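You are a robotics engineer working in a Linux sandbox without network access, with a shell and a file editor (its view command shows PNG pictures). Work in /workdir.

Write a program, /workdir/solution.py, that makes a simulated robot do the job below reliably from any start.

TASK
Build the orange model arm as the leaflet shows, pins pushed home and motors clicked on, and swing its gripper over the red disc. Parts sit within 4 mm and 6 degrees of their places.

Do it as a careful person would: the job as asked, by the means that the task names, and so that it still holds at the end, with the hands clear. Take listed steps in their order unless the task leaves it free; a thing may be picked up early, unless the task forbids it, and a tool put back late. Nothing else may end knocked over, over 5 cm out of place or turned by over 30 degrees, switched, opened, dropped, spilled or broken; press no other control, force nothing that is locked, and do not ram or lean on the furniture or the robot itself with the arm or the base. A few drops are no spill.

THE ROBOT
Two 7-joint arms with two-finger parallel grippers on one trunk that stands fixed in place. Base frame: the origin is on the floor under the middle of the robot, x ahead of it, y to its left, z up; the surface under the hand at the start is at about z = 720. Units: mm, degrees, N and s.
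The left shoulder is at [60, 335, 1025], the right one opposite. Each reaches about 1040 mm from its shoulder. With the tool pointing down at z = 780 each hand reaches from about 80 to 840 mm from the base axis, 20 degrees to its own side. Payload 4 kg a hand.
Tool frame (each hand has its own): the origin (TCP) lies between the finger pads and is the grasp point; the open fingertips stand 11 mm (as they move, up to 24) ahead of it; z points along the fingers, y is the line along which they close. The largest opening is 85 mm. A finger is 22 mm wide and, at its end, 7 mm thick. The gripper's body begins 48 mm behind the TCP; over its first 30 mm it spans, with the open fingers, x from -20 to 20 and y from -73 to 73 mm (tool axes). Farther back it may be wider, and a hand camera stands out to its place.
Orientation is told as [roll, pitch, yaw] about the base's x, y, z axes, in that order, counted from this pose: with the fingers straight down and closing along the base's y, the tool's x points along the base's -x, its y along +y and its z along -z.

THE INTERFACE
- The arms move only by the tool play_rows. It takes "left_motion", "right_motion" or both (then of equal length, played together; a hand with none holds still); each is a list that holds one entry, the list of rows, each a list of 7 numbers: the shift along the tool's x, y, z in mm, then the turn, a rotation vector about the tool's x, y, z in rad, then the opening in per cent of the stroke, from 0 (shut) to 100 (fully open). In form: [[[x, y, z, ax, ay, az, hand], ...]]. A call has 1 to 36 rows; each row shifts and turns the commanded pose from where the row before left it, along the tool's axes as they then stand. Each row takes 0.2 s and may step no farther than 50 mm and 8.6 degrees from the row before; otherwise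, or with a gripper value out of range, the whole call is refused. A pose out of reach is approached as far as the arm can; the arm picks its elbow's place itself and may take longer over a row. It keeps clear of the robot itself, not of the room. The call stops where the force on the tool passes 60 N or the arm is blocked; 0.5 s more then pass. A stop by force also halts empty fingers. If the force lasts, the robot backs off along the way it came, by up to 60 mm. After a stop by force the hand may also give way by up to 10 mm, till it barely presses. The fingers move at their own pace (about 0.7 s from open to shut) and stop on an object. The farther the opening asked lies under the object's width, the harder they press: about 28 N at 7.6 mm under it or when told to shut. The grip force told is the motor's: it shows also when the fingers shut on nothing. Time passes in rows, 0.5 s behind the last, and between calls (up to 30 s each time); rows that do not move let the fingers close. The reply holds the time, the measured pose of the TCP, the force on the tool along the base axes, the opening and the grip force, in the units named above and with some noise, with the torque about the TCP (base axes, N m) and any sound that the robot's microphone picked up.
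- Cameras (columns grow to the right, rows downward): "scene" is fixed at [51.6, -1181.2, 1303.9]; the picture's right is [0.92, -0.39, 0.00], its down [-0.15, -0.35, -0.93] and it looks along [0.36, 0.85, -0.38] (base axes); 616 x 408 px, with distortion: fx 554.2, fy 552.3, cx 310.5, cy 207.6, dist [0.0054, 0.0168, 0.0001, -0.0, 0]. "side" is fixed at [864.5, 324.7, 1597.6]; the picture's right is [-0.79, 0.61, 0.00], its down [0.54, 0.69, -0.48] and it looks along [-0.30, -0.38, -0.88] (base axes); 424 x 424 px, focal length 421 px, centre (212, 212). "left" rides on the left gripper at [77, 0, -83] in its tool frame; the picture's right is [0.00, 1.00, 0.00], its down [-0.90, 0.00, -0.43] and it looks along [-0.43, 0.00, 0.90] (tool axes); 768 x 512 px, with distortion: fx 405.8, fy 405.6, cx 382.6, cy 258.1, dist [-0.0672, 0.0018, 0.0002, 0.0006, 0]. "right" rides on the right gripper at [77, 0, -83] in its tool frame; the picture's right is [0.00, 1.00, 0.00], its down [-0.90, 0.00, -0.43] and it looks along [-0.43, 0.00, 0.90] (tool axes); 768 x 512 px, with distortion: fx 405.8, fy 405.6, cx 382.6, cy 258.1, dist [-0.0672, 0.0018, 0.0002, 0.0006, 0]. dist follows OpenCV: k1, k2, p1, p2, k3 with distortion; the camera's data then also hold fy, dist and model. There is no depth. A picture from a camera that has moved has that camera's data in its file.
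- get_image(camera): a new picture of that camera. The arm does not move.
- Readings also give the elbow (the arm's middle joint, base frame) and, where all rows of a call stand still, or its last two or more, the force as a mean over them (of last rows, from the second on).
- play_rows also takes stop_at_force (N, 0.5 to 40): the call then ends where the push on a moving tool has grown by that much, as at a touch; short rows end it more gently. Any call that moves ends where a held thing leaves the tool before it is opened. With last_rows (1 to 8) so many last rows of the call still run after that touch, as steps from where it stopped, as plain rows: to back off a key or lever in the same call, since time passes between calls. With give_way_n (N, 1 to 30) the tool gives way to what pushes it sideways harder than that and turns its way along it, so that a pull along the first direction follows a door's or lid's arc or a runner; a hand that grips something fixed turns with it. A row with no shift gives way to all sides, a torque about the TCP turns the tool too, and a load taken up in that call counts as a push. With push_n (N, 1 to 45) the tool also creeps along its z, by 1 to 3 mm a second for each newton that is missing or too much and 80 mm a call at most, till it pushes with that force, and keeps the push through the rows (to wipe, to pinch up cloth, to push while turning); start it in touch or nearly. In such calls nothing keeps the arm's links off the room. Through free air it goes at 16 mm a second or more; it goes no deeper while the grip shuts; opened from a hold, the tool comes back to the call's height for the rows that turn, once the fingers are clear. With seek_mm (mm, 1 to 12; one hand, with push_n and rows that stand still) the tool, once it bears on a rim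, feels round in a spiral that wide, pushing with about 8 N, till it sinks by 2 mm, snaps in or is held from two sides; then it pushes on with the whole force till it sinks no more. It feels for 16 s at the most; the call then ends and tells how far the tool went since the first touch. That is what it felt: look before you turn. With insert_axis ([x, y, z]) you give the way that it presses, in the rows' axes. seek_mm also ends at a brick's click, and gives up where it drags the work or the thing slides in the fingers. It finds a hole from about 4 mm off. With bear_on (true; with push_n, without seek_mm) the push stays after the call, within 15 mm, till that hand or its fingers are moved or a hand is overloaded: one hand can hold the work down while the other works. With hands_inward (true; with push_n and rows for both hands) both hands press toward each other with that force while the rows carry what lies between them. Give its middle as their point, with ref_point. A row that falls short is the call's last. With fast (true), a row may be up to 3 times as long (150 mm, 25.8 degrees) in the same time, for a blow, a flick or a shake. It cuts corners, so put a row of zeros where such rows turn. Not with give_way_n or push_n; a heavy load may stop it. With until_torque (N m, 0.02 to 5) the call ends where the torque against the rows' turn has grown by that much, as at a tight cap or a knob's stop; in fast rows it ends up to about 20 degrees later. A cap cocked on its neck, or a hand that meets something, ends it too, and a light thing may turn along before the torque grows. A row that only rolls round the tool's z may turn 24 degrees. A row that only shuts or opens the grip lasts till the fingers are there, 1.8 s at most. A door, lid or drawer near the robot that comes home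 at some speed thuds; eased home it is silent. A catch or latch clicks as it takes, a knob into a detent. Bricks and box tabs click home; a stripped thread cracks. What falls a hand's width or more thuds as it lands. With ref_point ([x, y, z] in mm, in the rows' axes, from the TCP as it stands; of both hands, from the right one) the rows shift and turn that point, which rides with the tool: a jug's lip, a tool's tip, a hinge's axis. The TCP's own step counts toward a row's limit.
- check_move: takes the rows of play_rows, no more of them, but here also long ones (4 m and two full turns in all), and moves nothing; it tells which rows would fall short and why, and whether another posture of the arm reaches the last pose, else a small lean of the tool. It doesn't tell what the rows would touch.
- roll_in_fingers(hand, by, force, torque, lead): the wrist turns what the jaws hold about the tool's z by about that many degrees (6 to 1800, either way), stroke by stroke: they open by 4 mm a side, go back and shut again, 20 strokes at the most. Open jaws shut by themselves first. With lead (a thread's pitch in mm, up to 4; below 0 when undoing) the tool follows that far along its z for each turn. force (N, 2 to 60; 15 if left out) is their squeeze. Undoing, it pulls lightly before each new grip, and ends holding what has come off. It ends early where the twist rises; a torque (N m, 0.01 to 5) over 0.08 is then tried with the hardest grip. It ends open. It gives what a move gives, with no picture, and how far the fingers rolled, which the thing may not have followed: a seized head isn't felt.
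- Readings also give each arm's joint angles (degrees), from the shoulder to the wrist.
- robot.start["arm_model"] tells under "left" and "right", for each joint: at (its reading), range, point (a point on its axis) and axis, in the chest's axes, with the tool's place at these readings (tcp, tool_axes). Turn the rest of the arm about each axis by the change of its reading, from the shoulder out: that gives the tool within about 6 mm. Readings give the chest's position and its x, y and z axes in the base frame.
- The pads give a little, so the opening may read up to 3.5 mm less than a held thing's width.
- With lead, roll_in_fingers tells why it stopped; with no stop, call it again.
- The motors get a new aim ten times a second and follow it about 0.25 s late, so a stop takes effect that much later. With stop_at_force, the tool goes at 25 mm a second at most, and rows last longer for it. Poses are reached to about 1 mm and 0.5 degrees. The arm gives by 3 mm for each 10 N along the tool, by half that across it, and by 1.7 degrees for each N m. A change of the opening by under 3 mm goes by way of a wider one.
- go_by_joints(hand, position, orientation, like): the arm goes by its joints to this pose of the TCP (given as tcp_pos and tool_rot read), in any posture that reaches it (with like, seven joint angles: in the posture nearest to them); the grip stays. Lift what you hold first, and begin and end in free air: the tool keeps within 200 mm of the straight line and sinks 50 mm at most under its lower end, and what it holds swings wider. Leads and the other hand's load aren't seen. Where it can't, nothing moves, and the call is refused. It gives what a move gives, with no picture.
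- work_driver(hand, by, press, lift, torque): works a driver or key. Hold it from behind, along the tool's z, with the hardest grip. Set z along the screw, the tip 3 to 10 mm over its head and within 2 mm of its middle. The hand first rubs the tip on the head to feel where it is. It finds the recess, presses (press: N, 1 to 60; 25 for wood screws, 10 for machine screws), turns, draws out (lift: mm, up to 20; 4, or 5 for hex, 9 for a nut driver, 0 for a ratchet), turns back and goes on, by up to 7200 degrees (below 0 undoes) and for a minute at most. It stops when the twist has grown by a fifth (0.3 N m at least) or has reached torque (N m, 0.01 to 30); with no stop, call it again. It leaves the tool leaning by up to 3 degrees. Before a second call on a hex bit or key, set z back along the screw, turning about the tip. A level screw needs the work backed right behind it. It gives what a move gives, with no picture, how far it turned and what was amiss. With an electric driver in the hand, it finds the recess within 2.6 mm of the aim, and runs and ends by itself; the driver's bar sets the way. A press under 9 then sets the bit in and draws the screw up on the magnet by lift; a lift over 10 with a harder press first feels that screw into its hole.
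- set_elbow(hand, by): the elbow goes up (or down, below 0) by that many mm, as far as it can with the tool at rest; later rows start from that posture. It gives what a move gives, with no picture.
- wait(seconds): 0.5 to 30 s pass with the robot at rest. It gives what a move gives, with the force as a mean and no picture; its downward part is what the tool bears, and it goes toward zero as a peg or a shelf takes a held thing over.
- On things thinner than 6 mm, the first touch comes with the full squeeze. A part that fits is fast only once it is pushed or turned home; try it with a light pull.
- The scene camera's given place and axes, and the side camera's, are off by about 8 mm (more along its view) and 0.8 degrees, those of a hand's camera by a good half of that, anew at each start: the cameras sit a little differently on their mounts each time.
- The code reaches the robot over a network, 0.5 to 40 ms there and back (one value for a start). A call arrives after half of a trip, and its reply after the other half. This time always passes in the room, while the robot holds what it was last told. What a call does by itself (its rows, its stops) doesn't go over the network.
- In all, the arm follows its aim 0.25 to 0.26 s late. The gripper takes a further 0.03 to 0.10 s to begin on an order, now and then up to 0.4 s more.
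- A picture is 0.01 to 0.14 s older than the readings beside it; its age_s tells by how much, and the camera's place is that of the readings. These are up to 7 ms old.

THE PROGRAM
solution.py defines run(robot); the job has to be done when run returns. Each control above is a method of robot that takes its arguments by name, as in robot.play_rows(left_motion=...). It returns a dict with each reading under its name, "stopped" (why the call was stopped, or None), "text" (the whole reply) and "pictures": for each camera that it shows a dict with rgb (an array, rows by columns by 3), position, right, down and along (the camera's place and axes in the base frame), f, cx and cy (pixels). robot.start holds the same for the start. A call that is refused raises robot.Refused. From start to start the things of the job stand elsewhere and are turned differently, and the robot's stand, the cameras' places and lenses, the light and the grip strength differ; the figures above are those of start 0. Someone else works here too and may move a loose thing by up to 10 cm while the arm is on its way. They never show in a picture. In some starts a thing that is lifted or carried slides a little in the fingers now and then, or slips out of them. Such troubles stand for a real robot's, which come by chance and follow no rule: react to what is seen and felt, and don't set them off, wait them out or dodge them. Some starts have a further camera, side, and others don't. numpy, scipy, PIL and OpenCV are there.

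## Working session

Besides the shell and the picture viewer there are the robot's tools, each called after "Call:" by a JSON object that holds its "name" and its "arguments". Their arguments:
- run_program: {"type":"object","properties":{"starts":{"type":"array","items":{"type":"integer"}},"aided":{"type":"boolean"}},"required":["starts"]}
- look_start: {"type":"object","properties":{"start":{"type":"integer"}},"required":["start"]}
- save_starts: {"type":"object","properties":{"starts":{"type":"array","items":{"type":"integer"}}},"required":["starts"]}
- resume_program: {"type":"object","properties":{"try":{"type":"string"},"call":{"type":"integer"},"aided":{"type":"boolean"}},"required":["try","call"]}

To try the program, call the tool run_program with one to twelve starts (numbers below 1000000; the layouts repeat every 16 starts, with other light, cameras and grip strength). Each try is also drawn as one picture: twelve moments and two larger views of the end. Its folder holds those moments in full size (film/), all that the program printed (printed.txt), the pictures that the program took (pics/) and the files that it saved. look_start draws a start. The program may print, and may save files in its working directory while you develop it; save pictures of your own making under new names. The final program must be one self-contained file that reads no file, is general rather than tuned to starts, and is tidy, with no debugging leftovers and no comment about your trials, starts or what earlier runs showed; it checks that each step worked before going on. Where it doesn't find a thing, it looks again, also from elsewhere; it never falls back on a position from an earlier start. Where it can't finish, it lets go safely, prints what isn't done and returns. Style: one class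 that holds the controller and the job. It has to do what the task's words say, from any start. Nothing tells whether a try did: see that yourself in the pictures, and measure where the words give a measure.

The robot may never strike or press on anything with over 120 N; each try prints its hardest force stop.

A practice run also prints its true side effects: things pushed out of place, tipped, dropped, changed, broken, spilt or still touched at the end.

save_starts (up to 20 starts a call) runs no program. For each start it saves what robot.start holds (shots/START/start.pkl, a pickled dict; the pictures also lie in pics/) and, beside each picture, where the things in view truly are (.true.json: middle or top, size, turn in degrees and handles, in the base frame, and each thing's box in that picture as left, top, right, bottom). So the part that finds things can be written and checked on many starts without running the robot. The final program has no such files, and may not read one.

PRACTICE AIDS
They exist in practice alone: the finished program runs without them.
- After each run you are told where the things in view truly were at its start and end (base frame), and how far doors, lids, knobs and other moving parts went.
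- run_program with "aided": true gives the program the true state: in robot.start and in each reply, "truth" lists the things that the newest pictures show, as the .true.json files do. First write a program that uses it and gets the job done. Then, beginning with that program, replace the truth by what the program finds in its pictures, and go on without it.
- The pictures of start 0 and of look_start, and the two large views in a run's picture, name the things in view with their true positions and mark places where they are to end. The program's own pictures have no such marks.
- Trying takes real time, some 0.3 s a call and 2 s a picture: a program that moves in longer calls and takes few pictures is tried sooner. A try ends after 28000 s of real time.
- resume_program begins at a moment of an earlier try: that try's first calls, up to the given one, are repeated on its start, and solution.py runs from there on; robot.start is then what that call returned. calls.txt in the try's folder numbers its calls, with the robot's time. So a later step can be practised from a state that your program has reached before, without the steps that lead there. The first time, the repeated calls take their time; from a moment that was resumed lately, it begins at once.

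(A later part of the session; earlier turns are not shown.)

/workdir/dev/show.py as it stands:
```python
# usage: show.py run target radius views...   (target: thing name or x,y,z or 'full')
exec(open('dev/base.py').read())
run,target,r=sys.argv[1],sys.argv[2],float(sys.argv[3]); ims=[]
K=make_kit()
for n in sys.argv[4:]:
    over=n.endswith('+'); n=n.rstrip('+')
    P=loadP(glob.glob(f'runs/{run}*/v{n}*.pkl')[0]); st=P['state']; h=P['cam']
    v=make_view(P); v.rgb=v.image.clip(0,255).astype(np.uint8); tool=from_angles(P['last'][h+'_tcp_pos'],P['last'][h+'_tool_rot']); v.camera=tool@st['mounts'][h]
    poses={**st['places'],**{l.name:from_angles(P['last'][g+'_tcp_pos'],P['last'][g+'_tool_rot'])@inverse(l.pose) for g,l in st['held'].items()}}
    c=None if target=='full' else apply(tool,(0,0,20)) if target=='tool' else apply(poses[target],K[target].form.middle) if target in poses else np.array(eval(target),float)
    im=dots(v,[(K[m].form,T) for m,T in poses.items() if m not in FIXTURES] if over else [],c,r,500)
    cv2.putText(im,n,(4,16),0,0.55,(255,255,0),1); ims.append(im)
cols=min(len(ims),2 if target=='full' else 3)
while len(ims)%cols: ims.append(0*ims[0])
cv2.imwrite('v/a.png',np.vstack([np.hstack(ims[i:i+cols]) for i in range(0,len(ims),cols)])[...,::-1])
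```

View /workdir/v/a.png

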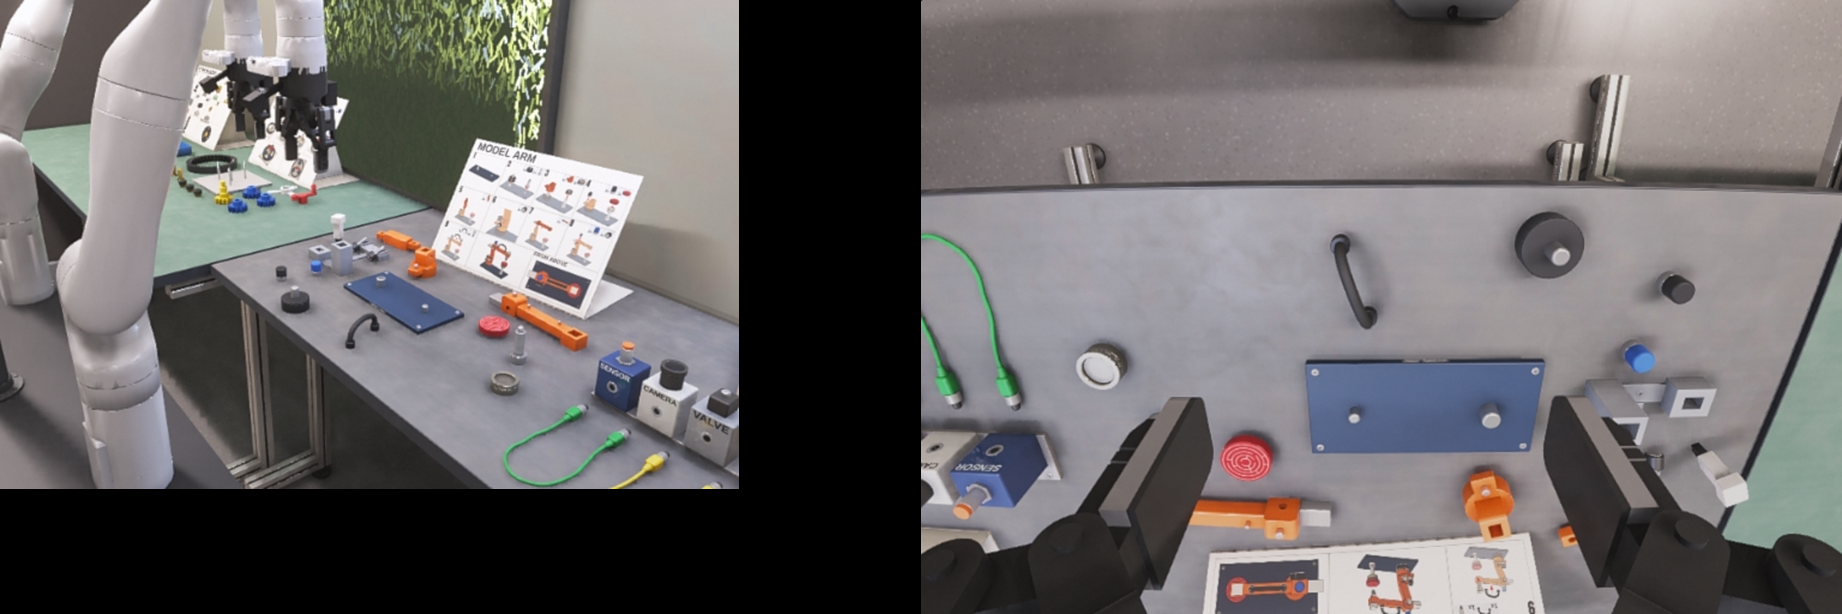

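```bash
cd /workdir && python3 dev/show.py 013_start0 full 0 277 287+ 302+ 312+; ls runs/013_start0/pics | tail -50 | tr '\n' ' '
```

```text
365_right.json 365_right.png 368_right.json 368_right.png 373_right.json 373_right.png 376_right.json 376_right.png 382_left.json 382_left.png 386_left.json 386_left.png 389_left.json 389_left.png 393_left.json 393_left.png 398_right.json 398_right.png 403_right.json 403_right.png 406_right.json 406_right.png 409_right.json 409_right.png 413_right.json 413_right.png 420_left.json 420_left.png 425_right.json 425_right.png 431_left.json 431_left.png 437_right.json 437_right.png 445_left.json 445_left.png 451_right.json 451_right.png 456_left.json 456_left.png 463_right.json 463_right.png 466_right.json 466_right.png 469_right.json 469_right.png 472_right.json 472_right.png 477_right.json 477_right.png 
```

View /workdir/v/a.png

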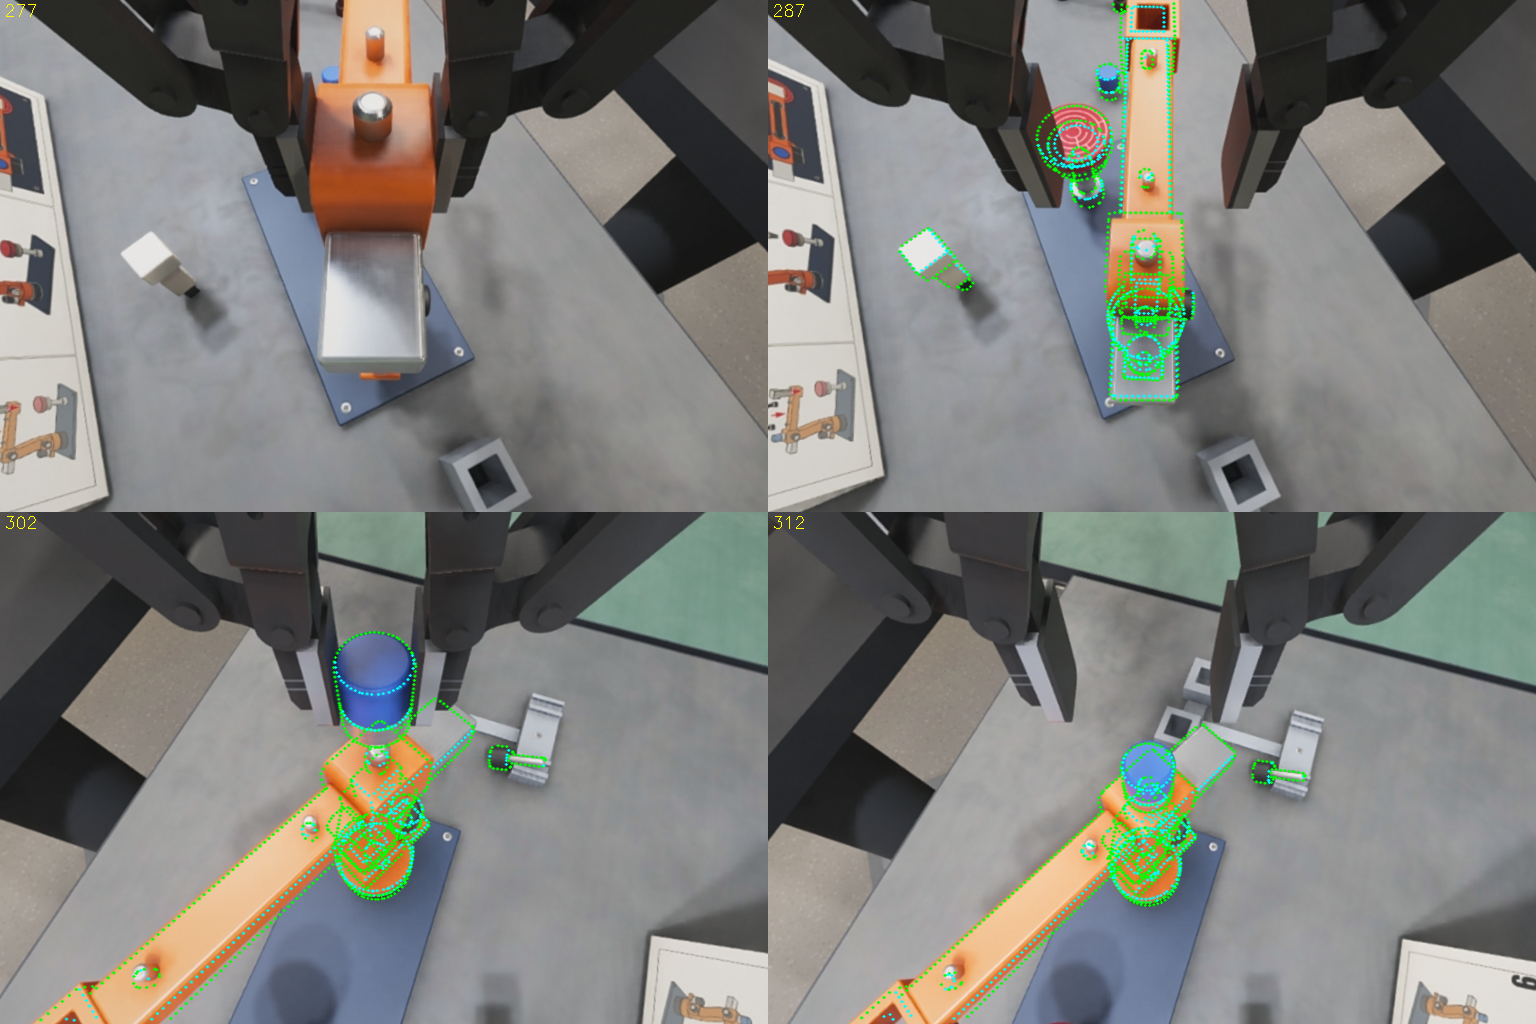

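```bash
cd /workdir && ls && wc -l src/*.py && cat dev/mk.sh && cat dev/x3.py && cat dev/harness.py 2>/dev/null | head -120
```

```text
dev
pics
runs
shots
solution.py
src
start0
v
  249 src/a_geometry.py
   67 src/b_arm.py
  138 src/c_vision.py
  118 src/d_parts.py
   98 src/e_kit.py
  193 src/f_search.py
  248 src/g_builder.py
  220 src/h_seeing.py
  153 src/i_planning.py
  290 src/j_handling.py
   31 src/k_job.py
 1805 total
#!/bin/bash
cd /workdir; cat src/[a-k]_*.py dev/harness.py "$@" > solution.py; python3 -m py_compile solution.py; rm -rf __pycache__
def run(robot):
    r=Spy(robot); b=Builder(r)
    try:
        b.survey(*b.tour())
        b.build(); seats(b)
        for k in range(3):
            log('swing left',b.swing_left())
            if abs(b.swing_left())<0.5: break
            b.swing()
        vs=[]
        for k in range(3): vs+=b.look_at(b.middle('plate')+(0,0,110),300,vs,slants=(50,65))
        for n in b.built: b.follow(n,SWUNG)
        log('swing left',b.swing_left())
    except Exception as e: log(traceback.format_exc()); print('EXC',repr(e))
    finish(b)


# ================= dev harness
import pickle,time,os,traceback,copy,builtins
np.set_printoptions(suppress=True,linewidth=200,precision=1)
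_log=open('log.txt','w',buffering=1)
def log(*a): builtins.print(*a,file=_log)
def print(*a): builtins.print(*a); log('>>',*a)
STATE=('arms','aim','opening','mounts','table','unknown_height','places','held','missing','built','clicks','unfastened','shunned')
class Spy:
    def __init__(s,r): s.r=r; s.start=r.start; s.Refused=r.Refused; s.n=0; s.t=0; s.t0=time.time(); s.wall=0; s.depth=0
    def __getattr__(s,name):
        f=getattr(s.r,name)
        def call(**kw):
            t=time.time(); pad='  '*s.depth
            try: L=f(**kw)
            except s.Refused as e: log(pad,'REFUSED',name,str(e)[:200]); s.n+=1; raise
            s.wall+=time.time()-t; s.n+=1; s.t=L.get('time',s.t)
            if name=='check_move':
                if any('fall short' in k and v for k,v in L.items()): log(pad,'check:',L['text'][:300].replace('\n',' | '))
            elif name!='get_image':
                h=kw.get('hand') or ('left' if 'left_motion' in kw else 'right')
                extra=[l[:260] for l in L['text'].split('\n') if not any(l.startswith(k) for k in('time','left_','right_','chest')) and 'joints allow' not in l]
                opt={k:(np.round(v,2).tolist()) for k,v in kw.items() if 'motion' not in k}
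                log(pad,f"#{s.n} {s.t:.0f}s/{time.time()-t:.1f} {h[0]} {len(kw.get(h+'_motion',[[]])[0])}",opt or '',L[h+'_tcp_pos'],L[h+'_tool_rot'],'F',L.get(h+'_mean force',L[h+'_force']),'w',L[h+'_grip_width'],L[h+'_gripper_force'],*extra)
            return L
        return call
def state_of(b): return {k:getattr(b,k) for k in STATE}
def dump_view(b,hand,P,name):
    P=dict(P); P['last']={k:v for k,v in b.reading.items() if k!='pictures'}; P['cam']=hand
    P['state']=state_of(b)
    P['rgb']=cv2.imencode('.png',P['rgb'])[1]
    pickle.dump(P,open(name+'.pkl','wb'))
_view_of=Builder.view_of
def view_of(b,hand,P):
    v=_view_of(b,hand,P); v.name=f'v{b.robot.n:03d}{hand[0]}'
    if isinstance(b.robot,Spy): dump_view(b,hand,P,v.name); log('  '*b.robot.depth,'pic',v.name)
    return v
Builder.view_of=view_of
def brief(x):
    if isinstance(x,np.ndarray) and x.shape==(4,4): return f'<{x[:3,3]} {Rotation.from_matrix(x[:3,:3]).as_euler("xyz",degrees=True)}>'
    if isinstance(x,SimpleNamespace):
        if hasattr(x,'image'): return getattr(x,'name','view')
        if hasattr(x,'parent'): return x.name
        return '{'+' '.join(f'{k}={brief(v)}' for k,v in vars(x).items() if not callable(v))+'}'
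    if isinstance(x,(list,tuple)): return '['+' '.join(brief(v) for v in x[:6])+']'
    if isinstance(x,(float,np.floating)): return f'{x:.2f}'
    return str(x)[:80]
def watch(*names,enter=True):
    for n in names:
        def mk(n,f):
            def g(b,*a,**k):
                r=b.robot; t=time.time(); w=r.wall
                if enter:
                    log('  '*r.depth+f'{n}(',*[brief(x) for x in a],f') @{r.n}')
                    if n in('assemble','swing','inspect_all'): pickle.dump((state_of(b),r.n),open(f's{r.n:03d}.pkl','wb'))
                r.depth+=1
                try: out=f(b,*a,**k)
                finally: r.depth-=1
                if enter: log('  '*r.depth+f'={n}',brief(out),f'cpu {time.time()-t-r.wall+w:.1f}')
                else: log('  '*r.depth+f'{n}(',*[brief(x) for x in a[:2]],') =',brief(out),f'cpu {time.time()-t-r.wall+w:.1f}')
                return out
            return g
        if hasattr(Builder,n): setattr(Builder,n,mk(n,getattr(Builder,n)))
def resume(robot,f):
    b=Builder.__new__(Builder); st,n=pickle.load(open(f,'rb')); vars(b).update(st)
    b.robot=Spy(robot); b.robot.n=n; b.reading=robot.start; b.kit=make_kit(); b.recent=[]; return b
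watch('find_fixture','tour','survey','find','assemble','take','pass_over','lay_down','move_aside','insert','follow_load','follow','lose','look_at','check_seat','approach','squeeze','press','swing'); watch('recognise','plan','plan_passing',enter=False)
_refine=Builder.refine
def refine(b,name,views,T,*a,**k):
    r=_refine(b,name,views,T,*a,**k)
    import sys
    if sys._getframe(1).f_code.co_name not in('settle_on','polish','<listcomp>','recognise','survey'):
        d=to_step(inverse(T)@r.pose); log('  '*b.robot.depth,'refine',name,f'{r.score:.2f} {r.share:.2f}',brief(r.pose),'d',d[:3],d[3:]*57.3)
    return r
Builder.refine=refine

def seats(b):
    for n in b.built: log('   seat',n,np.array(b.off_seat(STEP[n],b.places[n])),brief(b.places[n]))
def finish(b):
    r=b.robot
    pickle.dump((state_of(b),r.n),open(f's{r.n:03d}.pkl','wb')); seats(b)
    print('built',len(b.built),'real',round(time.time()-r.t0),'robot',round(r.wall))
```

```bash
cd /workdir && cat src/a_geometry.py src/b_arm.py src/c_vision.py
```

```text
import functools
import itertools
from types import SimpleNamespace

import cv2
import numpy as np
from scipy.spatial import ConvexHull
from scipy.spatial.transform import Rotation

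X, Y, Z = np.eye(3)


# ---------------------------------------------------------------- rigid poses (4 x 4, mm)

def unit(v):
    v = np.asarray(v, float)
    return v / np.maximum(np.linalg.norm(v, axis=-1, keepdims=True), 1e-12)


def pose(place=(0, 0, 0), axes=None):
    T = np.eye(4)
    T[:3, 3] = place
    if axes is not None:
        T[:3, :3] = axes
    return T


def shift(x=0.0, y=0.0, z=0.0):
    return pose((x, y, z))


def turn(axis, degrees):
    return pose(axes=Rotation.from_rotvec(unit(axis) * np.radians(degrees)).as_matrix())


def inverse(T):
    return pose(-T[:3, :3].T @ T[:3, 3], T[:3, :3].T)


def apply(T, points):
    return np.asarray(points, float) @ T[:3, :3].T + T[:3, 3]


def from_step(step):
    """The pose of a shift (mm) and a rotation vector (rad)."""
    return pose(step[:3], Rotation.from_rotvec(step[3:6]).as_matrix())


def to_step(T):
    return np.r_[T[:3, 3], Rotation.from_matrix(T[:3, :3]).as_rotvec()]


def apart(A, B):
    """Distance (mm) and angle (degrees) between two poses."""
    step = to_step(inverse(A) @ B)
    return np.linalg.norm(step[:3]), np.degrees(np.linalg.norm(step[3:]))


def angle(a, b):
    return np.degrees(np.arccos(np.clip(np.sum(unit(a) * unit(b), -1), -1, 1)))


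def aligned(a, b):
    """The least rotation that takes direction a to direction b."""
    axis = np.cross(a, b)
    if np.linalg.norm(axis) < 1e-9:
        axis = np.cross(a, X if abs(unit(a)[0]) < 0.9 else Y)
    return turn(axis, angle(a, b))


def heading(v):
    return np.degrees(np.arctan2(v[1], v[0]))


# ---------------------------------------------------------------- shapes made of convex solids

def extent(points):
    middle = (points.min(0) + points.max(0)) / 2
    return dict(points=points, middle=middle, reach=points.max(0) - middle,
                radius=np.linalg.norm(points - middle, axis=1).max())


def solid(points, paint, creased=True):
    """A convex solid: its face planes and its edges with the normals on either side."""
    points = np.asarray(points, float)
    hull = ConvexHull(points)
    normals = hull.equations[:, :3]
    face, corner = np.nonzero(hull.neighbors > np.arange(len(normals))[:, None])
    other = hull.neighbors[face, corner]
    bend = np.sum(normals[face] * normals[other], 1)
    keep = (bend < 0.99999) & (creased | (bend > 0.5))
    face, corner, other, bend = face[keep], corner[keep], other[keep], bend[keep]
    ends = [points[hull.simplices[face, (corner + k) % 3]] for k in (1, 2)]
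    crease = np.select([bend < 0.5, bend < 0.75], [1.0, 0.25]) * creased
    planes = hull.equations[np.unique(hull.equations.round(4), axis=0, return_index=True)[1]]
    return SimpleNamespace(planes=planes, faces=points[hull.simplices], paint=paint, crease=crease,
                           edges=np.stack(ends + [normals[face], normals[other]], 1), **extent(points[hull.vertices]))


def block(xs, ys, zs, paint, bevel=0.0):
    corners = np.array(list(itertools.product(xs, ys, zs)), float)
    if bevel:
        out = np.sign(corners - corners.mean(0))
        ball = unit([v for v in itertools.product((0, 1), repeat=3) if any(v)])
        corners = (corners[:, None] + bevel * out[:, None] * (ball - 1)).reshape(-1, 3)
    return solid(corners, paint)


def circle(radius, z=0.0, at=(0, 0)):
    a = np.linspace(0, 2 * np.pi, 32 if radius > 13 else 20 if radius > 4.5 else 12, endpoint=False)
    radius = radius * 2 / (1 + np.cos(a[1] / 2))
    return np.c_[at[0] + radius * np.cos(a), at[1] + radius * np.sin(a), np.full(len(a), float(z))]


def drum(radius, zs, paint, top=0.0, foot=0.0, at=(0, 0)):
    """An upright cylinder whose upper and lower rims may be rounded."""
    rim = circle(radius)
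    rings = []
    for z, bevel, way in ((zs[0], foot, 1), (zs[1], top, -1)):
        for a in np.radians([0, 45, 90] if bevel else [0]):
            rings.append(rim * (1 - bevel * (1 - np.cos(a)) / radius) + (*at, z + way * bevel * (1 - np.sin(a))))
    return solid(np.vstack(rings), paint)


def slab(profile, ys, paint):
    """A profile in x and z, drawn out along y."""
    return solid([(x, y, z) for x, z in profile for y in ys], paint)


def arched(xs, zs, top, foot=0.0):
    """A rectangular profile with rounded upper and lower corners."""
    return [(x - sx * r * (1 - np.cos(a)), z - sz * r * (1 - np.sin(a)))
            for x, sx in zip(xs, (-1, 1)) for z, sz, r in zip(zs, (-1, 1), (foot, top))
            for a in np.linspace(0, np.pi / 2, 5 if r else 1)]


def mark(loop, normal):
    """A closed line on a face: the rim of a hole, a screw head, a change of colour."""
    loop = np.asarray(loop, float)
    normals = np.tile(normal, (len(loop), 1))
    return np.stack([loop, np.roll(loop, -1, 0), normals, normals], 1)


def window(xs, ys, z, way=1):
    return mark([(xs[0], ys[0], z), (xs[1], ys[0], z), (xs[1], ys[1], z), (xs[0], ys[1], z)], way * Z)


def bore(radius, x, z, half_width):
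    """Both rims of a hole along y."""
    return np.vstack([mark(circle(radius, y, (x, z))[:, [0, 2, 1]], np.sign(y) * Y)
                      for y in (-half_width, half_width)])


def shape(solids, marks=()):
    edges = [s.edges for s in solids] + list(marks)
    owner = np.concatenate([np.full(len(e), k if k < len(solids) else -1) for k, e in enumerate(edges)])
    crease = np.concatenate([s.crease for s in solids] + [np.ones(len(m)) for m in marks])
    return SimpleNamespace(solids=solids, edges=np.vstack(edges), owner=owner, crease=crease,
                           **extent(np.vstack([s.points for s in solids])))


def hidden(form, points, eye, owner=None, margin=-0.1):
    """Which points the shape, grown by the margin, hides from the eye."""
    covered = np.zeros(len(points), bool)
    lengths = np.linalg.norm(eye - points, axis=1)
    rays = (points - eye) / lengths[:, None]

    def passes(body):
        offset = body.middle - eye
        along = rays @ offset
        nearest = np.minimum(np.maximum(along, 0), lengths)
        return offset @ offset - nearest * (2 * along - nearest) < (body.radius + 2 * abs(margin)) ** 2

    for k, s in enumerate(form.solids if passes(form).any() else ()):
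        near = ~covered & passes(s)
        if owner is not None:
            near &= owner != k
        if near.any():
            slope = s.planes[:, :3] @ rays[near].T + 1e-9
            t = (margin - s.planes @ np.r_[eye, 1])[:, None] / slope
            enter = np.maximum(np.where(slope < 0, t, 0).max(0), 0)
            covered[near] = enter < np.minimum(np.where(slope > 0, t, np.inf).min(0), lengths[near])
    return covered


def outline(form, eye, spacing):
    """Evenly spaced points on the edges of a shape that are seen from the eye."""
    a, b, n1, n2 = form.edges.transpose(1, 0, 2)
    sight = eye - (a + b) / 2
    front1, front2 = np.sum(n1 * sight, 1) > 0, np.sum(n2 * sight, 1) > 0
    rim = front1 != front2
    sight = unit(sight)
    grazing = np.clip(np.minimum(np.sum(n1 * sight, 1), np.sum(n2 * sight, 1)) * 5 - 0.5, 0, 1)
    weight = np.where(rim, 1.0, form.crease * grazing)
    seen = np.nonzero(weight > 0)[0]
    lengths = np.linalg.norm(np.cross(b[seen] - a[seen], sight[seen]), axis=1) + 1e-9
    ends = np.cumsum(lengths)
    stations = np.arange(spacing / 2, ends[-1], spacing)
    k = np.searchsorted(ends, stations)
    edge = seen[k]
    points = b[edge] + ((ends[k] - stations) / lengths[k])[:, None] * (a[edge] - b[edge])
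    shown = ~hidden(form, points, eye, form.owner[edge])
    edge = edge[shown]
    return SimpleNamespace(points=points[shown], along=unit(b[edge] - a[edge]), outward=n1[edge] + n2[edge],
                           rim=rim[edge], weight=weight[edge], owner=form.owner[edge])


def skin(form, spacing):
    """Points spread over the surface of a shape, with the paint at each."""
    spots, paints = [], []
    for s in form.solids:
        points = [s.points]
        for corners in s.faces:
            sides = np.linalg.norm(np.roll(corners, 1, 0) - np.roll(corners, 2, 0), axis=1)
            apex, left, right = np.roll(corners, -sides.argmin(), 0)
            base = np.linspace(left, right, int(1.5 * sides.min() / spacing) + 2)
            points.append(np.linspace(apex, base, int(1.5 * sides.max() / spacing) + 2).reshape(-1, 3))
        points = np.vstack(points)
        spots.append(points[np.unique(np.round(points / spacing) @ (1, 1e3, 1e6), return_index=True)[1]])
        paints += [s.paint] * len(spots[-1])
    return np.vstack(spots), np.array(paints)


def gap(form, T, points, limit):
    """The least distance, up to the limit, from a shape at pose T to any of the points."""
    def around(body, columns):
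        near = abs(columns - body.middle[:, None]) < body.reach[:, None] + max(limit, 0)
        return columns[:, near[0] & near[1] & near[2]]

    columns = around(form, T[:3, :3].T @ points.T - (T[:3, 3] @ T[:3, :3])[:, None])
    for s in form.solids if columns.size else ():
        near = around(s, columns)
        if near.size:
            limit = min(limit, (s.planes[:, :3] @ near + s.planes[:, 3:]).max(0).min())
    return limit


def least_gap(form, T, clouds, limit):
    """The same, to several clouds of points."""
    beyond = abs(apply(inverse(T), [cloud.middle for cloud in clouds] or np.zeros((0, 3))) - form.middle) - form.reach
    for cloud, away in zip(clouds, np.linalg.norm(np.maximum(beyond, 0), axis=1)):
        if away < cloud.radius + limit:
            limit = gap(form, T, cloud.points, limit)
    return limit


def placed(body, T):
    """The points on a body at pose T, with a ball around them."""
    return SimpleNamespace(points=apply(T, body.cloud), middle=apply(T, body.form.middle), radius=body.form.radius)


# ---------------------------------------------------------------- the robot's arms

DOWN = np.diag([-1.0, 1.0, -1.0])
SIDE = {"left": 1, "right": -1}
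CAMERA = pose((77, 0, -83), np.array([Y, unit((-0.903, 0, -0.43)), unit((-0.43, 0, 0.903))]).T)
SWIVELS = np.radians(np.arange(-30, 101, 10))
USUAL = 5


def from_angles(place, angles):
    return pose(place, Rotation.from_euler("xyz", angles, degrees=True).as_matrix() @ DOWN)


def to_angles(T):
    return Rotation.from_matrix(T[:3, :3] @ DOWN).as_euler("xyz", degrees=True)


def measure_arm(start, hand):
    """Shoulder, link lengths and joint ranges of an arm."""
    model = start["arm_model"][hand]
    point = np.array(model["point"])
    return SimpleNamespace(side=SIDE[hand], limits=np.array(model["range"]),
                           shoulder=np.array(start["chest position"]) + point[1] @ np.array(start["chest axes"]),
                           upper=np.linalg.norm(point[3] - point[1]), fore=np.linalg.norm(point[5] - point[3]),
                           hand=np.linalg.norm(model["tcp"] - point[5]))


def postures(arm, poses):
    """For each tool pose and each swivel of the elbow: joint angles, elbow, and degrees left to the nearest limit."""
    poses = np.reshape(poses, (-1, 1, 4, 4))
    mirror = np.array([1, arm.side, 1])
    tool_x, tool_z = poses[..., :3, 0] * mirror, poses[..., :3, 2] * mirror
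    wrist = (poses[..., :3, 3] - arm.shoulder) * mirror - arm.hand * tool_z
    span = np.linalg.norm(wrist, axis=-1, keepdims=True)
    ahead = wrist / span
    out = unit(np.cross(Z, ahead))
    along = np.minimum((span ** 2 + arm.upper ** 2 - arm.fore ** 2) / (2 * span), arm.upper - 1e-3)
    elbow = along * ahead + np.sqrt(np.maximum(arm.upper ** 2 - along ** 2, 0)) * (
        np.cos(SWIVELS)[:, None] * np.cross(ahead, out) + np.sin(SWIVELS)[:, None] * out)
    link, across, angles = Z, Y, []
    for following in (unit(elbow), unit(wrist - elbow), tool_z):
        hinge = unit(np.cross(link, following))
        angles.append(np.arctan2(np.sum(np.cross(across, hinge) * link, -1), np.sum(across * hinge, -1)))
        angles.append(np.arccos(np.clip(np.sum(link * following, -1), -1, 1)))
        link, across = following, hinge
    hinge = np.cross(tool_x, tool_z)
    angles.append(np.arctan2(np.sum(np.cross(across, hinge) * link, -1), np.sum(across * hinge, -1)))
    joints = np.degrees(np.stack(angles, -1)) * (-1, 1, 1, 1, 1, 1, 1)
    room = np.minimum(joints - arm.limits[:, 0], arm.limits[:, 1] - joints).min(-1)
    room = np.minimum(room, (arm.upper + arm.fore - 6 - span[..., 0]) / 2)
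    room = np.minimum(room, np.minimum(joints[..., 5], joints[..., 1] + 8) - 6)
    return SimpleNamespace(joints=joints, elbow=elbow * mirror + arm.shoulder, room=room)


def between(A, B, count, long_way=False):
    """Poses from A (left out) to B: the tool's axis tips the short way while the tool rolls about it."""
    tip = to_step(aligned(A[:3, 2], B[:3, 2]))
    roll = to_step(inverse(from_step(tip) @ pose(axes=A[:3, :3])) @ pose(axes=B[:3, :3]))[5]
    roll -= 2 * np.pi * np.sign(roll) * long_way
    parts = np.arange(1, count + 1)[:, None] / count
    poses = np.tile(np.eye(4), (count, 1, 1))
    poses[:, :3, :3] = (Rotation.from_rotvec(parts * tip[3:]).as_matrix() @ A[:3, :3]
                        @ Rotation.from_rotvec(parts * roll * Z).as_matrix())
    poses[:, :3, 3] = A[:3, 3] + parts * (B[:3, 3] - A[:3, 3])
    return poses


# ---------------------------------------------------------------- pictures

def told_pose(picture):
    axes = np.array([picture["right"], picture["down"], picture["along"]], float).T
    return pose(picture["position"], Rotation.from_matrix(axes).as_matrix())


def make_view(picture):
    """A picture freed of its lens distortion and balanced so that the grey bench looks grey."""
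    focal, centre = np.array([picture["f"], picture.get("fy", picture["f"])]), np.array([picture["cx"], picture["cy"]])
    lens = np.array([[focal[0], 0, centre[0]], [0, focal[1], centre[1]], [0, 0, 1]], float)
    image = cv2.GaussianBlur(np.asarray(picture["rgb"], np.float32), (0, 0), 0.6)
    maps = cv2.initUndistortRectifyMap(lens, np.array(picture.get("dist", np.zeros(5)), float), None, lens,
                                       image.shape[1::-1], cv2.CV_32FC1)
    image = cv2.remap(image, *maps, cv2.INTER_CUBIC, borderMode=cv2.BORDER_REPLICATE).clip(1, None)
    some = image[::4, ::4].reshape(-1, 3)
    tint = some / some.mean(1, keepdims=True)
    grey = (np.ptp(tint, axis=1) < 0.25) & (some.min(1) > 60) & (some.max(1) < 245) & (tint[:, 1] < 1.06)
    if grey.mean() > 0.1:
        image /= np.median(tint[grey], 0)
    return SimpleNamespace(image=image, focal=focal, centre=centre, screens=[], levels={},
                           light=float(np.median(some[grey if grey.mean() > 0.1 else ...].mean(1))))


def pixels(view, points):
    """Where points given in the camera's axes fall in the picture."""
    return points[..., :2] / np.maximum(points[..., 2:], 1.0) * view.focal + view.centre


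def inside(view, uv, border=3):
    height, width = view.image.shape[:2]
    return np.all((uv >= border) & (uv <= (width - 1 - border, height - 1 - border)), -1)


def sample(image, uv):
    flat = np.asarray(uv, np.float32).reshape(-1, 2)
    count = len(flat)
    flat = np.pad(flat, ((0, 256 - count % 256), (0, 0))).reshape(-1, 256, 2)
    values = cv2.remap(image, flat, None, cv2.INTER_LINEAR, borderMode=cv2.BORDER_REPLICATE)
    return values.reshape(-1, *image.shape[2:])[:count].reshape(uv.shape[:-1] + image.shape[2:])


def covered(view, points, others):
    """Which points the hands or other things hide from the camera."""
    result = np.zeros(len(points), bool)
    for form, T, margin in view.screens + [(form, T, -0.6) for form, T in others] if len(points) else ():
        back = inverse(T)
        result |= hidden(form, apply(back, points), apply(back, view.camera[:3, 3]), margin=margin)
    return result


def best_views(views, points, count=4):
    """The few views that show the points best."""
    def merit(view):
        local = apply(inverse(view.camera), points)
        shown = inside(view, pixels(view, local))
        shown[shown] = ~covered(view, points[shown], ())
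        return shown.mean() ** 2 / max(np.linalg.norm(local.mean(0)), 250)

    return sorted(views, key=merit)[-count:] if len(views) > count else views


def trace(view, form, T, others=(), spacing=4.0):
    """The visible edge points of a shape at pose T, with their pixels and outward normals in the picture."""
    C = inverse(view.camera) @ T
    eye = inverse(C)[:3, 3]
    distance = np.linalg.norm(eye - form.middle)
    line = outline(form, eye, max(spacing * distance / view.focal[0], form.radius / 50))
    uv = pixels(view, apply(C, line.points))
    keep = inside(view, uv) & (apply(C, line.points)[:, 2] > 20)
    keep[keep] = ~covered(view, apply(T, line.points[keep]), others)
    line = SimpleNamespace(**{name: value[keep] for name, value in vars(line).items()})
    line.uv, line.local, line.C, line.zoom = uv[keep], apply(C, line.points), C, max(1, 250 / distance)
    along = unit(pixels(view, apply(C, line.points + 0.2 * line.along)) - line.uv)
    normal = np.c_[-along[:, 1], along[:, 0]]
    outward = np.sum((pixels(view, apply(C, line.points + 0.2 * line.outward)) - line.uv) * normal, 1)
    line.normal = normal * np.where(outward < 0, -1, 1)[:, None]
    return line


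def find_edges(view, line, reach):
    """For each edge point, the offset (pixels) and strength of the likeliest edge across it."""
    reach = round(2 * reach * line.zoom) / 2
    offsets = np.arange(-reach - 1.5, reach + 1.6, 0.5)
    along = line.normal[:, ::-1] * (1, -1)
    across = line.uv[:, None] + offsets[:, None] * line.normal[:, None]
    profile = sum(sample(view.image, across + k * along[:, None]) for k in (-1.2, 0, 1.2)) / 3
    slope = np.sqrt(np.mean((profile[:, 2:] - profile[:, :-2]) ** 2, 2))
    before, here, after = slope[:, :-2], slope[:, 1:-1], slope[:, 2:]
    offsets = offsets[2:-2]
    merit = ((here >= before) & (here > after)) * here / (here + 12) * np.exp(-0.7 * (offsets / reach) ** 2)
    rows, best = np.arange(len(merit)), merit.argmax(1)
    before, here, after = before[rows, best], here[rows, best], after[rows, best]
    found = merit[rows, best] > 0
    fine = np.clip(0.25 * (after - before) / np.maximum(2 * here - before - after, 1e-6), -0.5, 0.5)
    return offsets[best] + fine * found, here * found


def edge_equations(view, line, reach):
    """Offsets of the edges, their weights, and their slopes by the shape's pose and by the camera's."""
    offset, strength = find_edges(view, line, reach)
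    x, y, z = line.local.T
    nx, ny = (line.normal * view.focal).T
    push = np.c_[nx, ny, -(nx * x + ny * y) / z] / z[:, None] / line.zoom
    own = push @ line.C[:3, :3]
    return SimpleNamespace(offset=offset / line.zoom, weight=line.weight * np.clip((strength - 1.5) / 6, 0, 1),
                           by_shape=np.c_[own, np.cross(line.points, own)],
                           by_camera=-np.c_[push, np.cross(line.local, push)])


def robust_step(slopes, offset, weight, information, pull, scale):
    """One step of a least-squares fit that ignores stray edges."""
    step = np.zeros(len(information))
    for _ in range(5):
        w = weight / (1 + ((offset - slopes @ step) / scale) ** 2) ** 2 / (0.6 + scale) ** 2
        normal = slopes.T @ (w[:, None] * slopes) + information
        step = np.linalg.solve(normal, slopes.T @ (w * offset) + information @ pull)
    return step


def fit(views, form, T, spread, others=(), reaches=(6, 4, 2.5, 2, 2), frame=np.eye(4)):
    """Draws a shape onto the edges in the views. The spread (mm, degrees) is how sure T is, along the frame's axes."""
    start, to_frame = T @ frame, inverse(frame)
    information = np.diag(1 / np.r_[spread[:3], np.radians(spread[3:])] ** 2)
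    carry = np.kron(np.eye(2), frame[:3, :3])
    carry[:3, 3:] = np.cross(frame[:3, 3], frame[:3, :3].T).T
    for reach in reaches:
        rows = [edge_equations(view, line, reach) for view in views
                for line in [trace(view, form, T, others)] if len(line.uv) > 3]
        if not rows:
            break
        slopes, offset, weight = (np.concatenate([getattr(row, name) for row in rows])
                                  for name in ("by_shape", "offset", "weight"))
        step = robust_step(slopes @ carry, offset, weight, information, to_step(inverse(T @ frame) @ start), reach / 2.5)
        T = T @ frame @ from_step(step) @ to_frame
    return T
```

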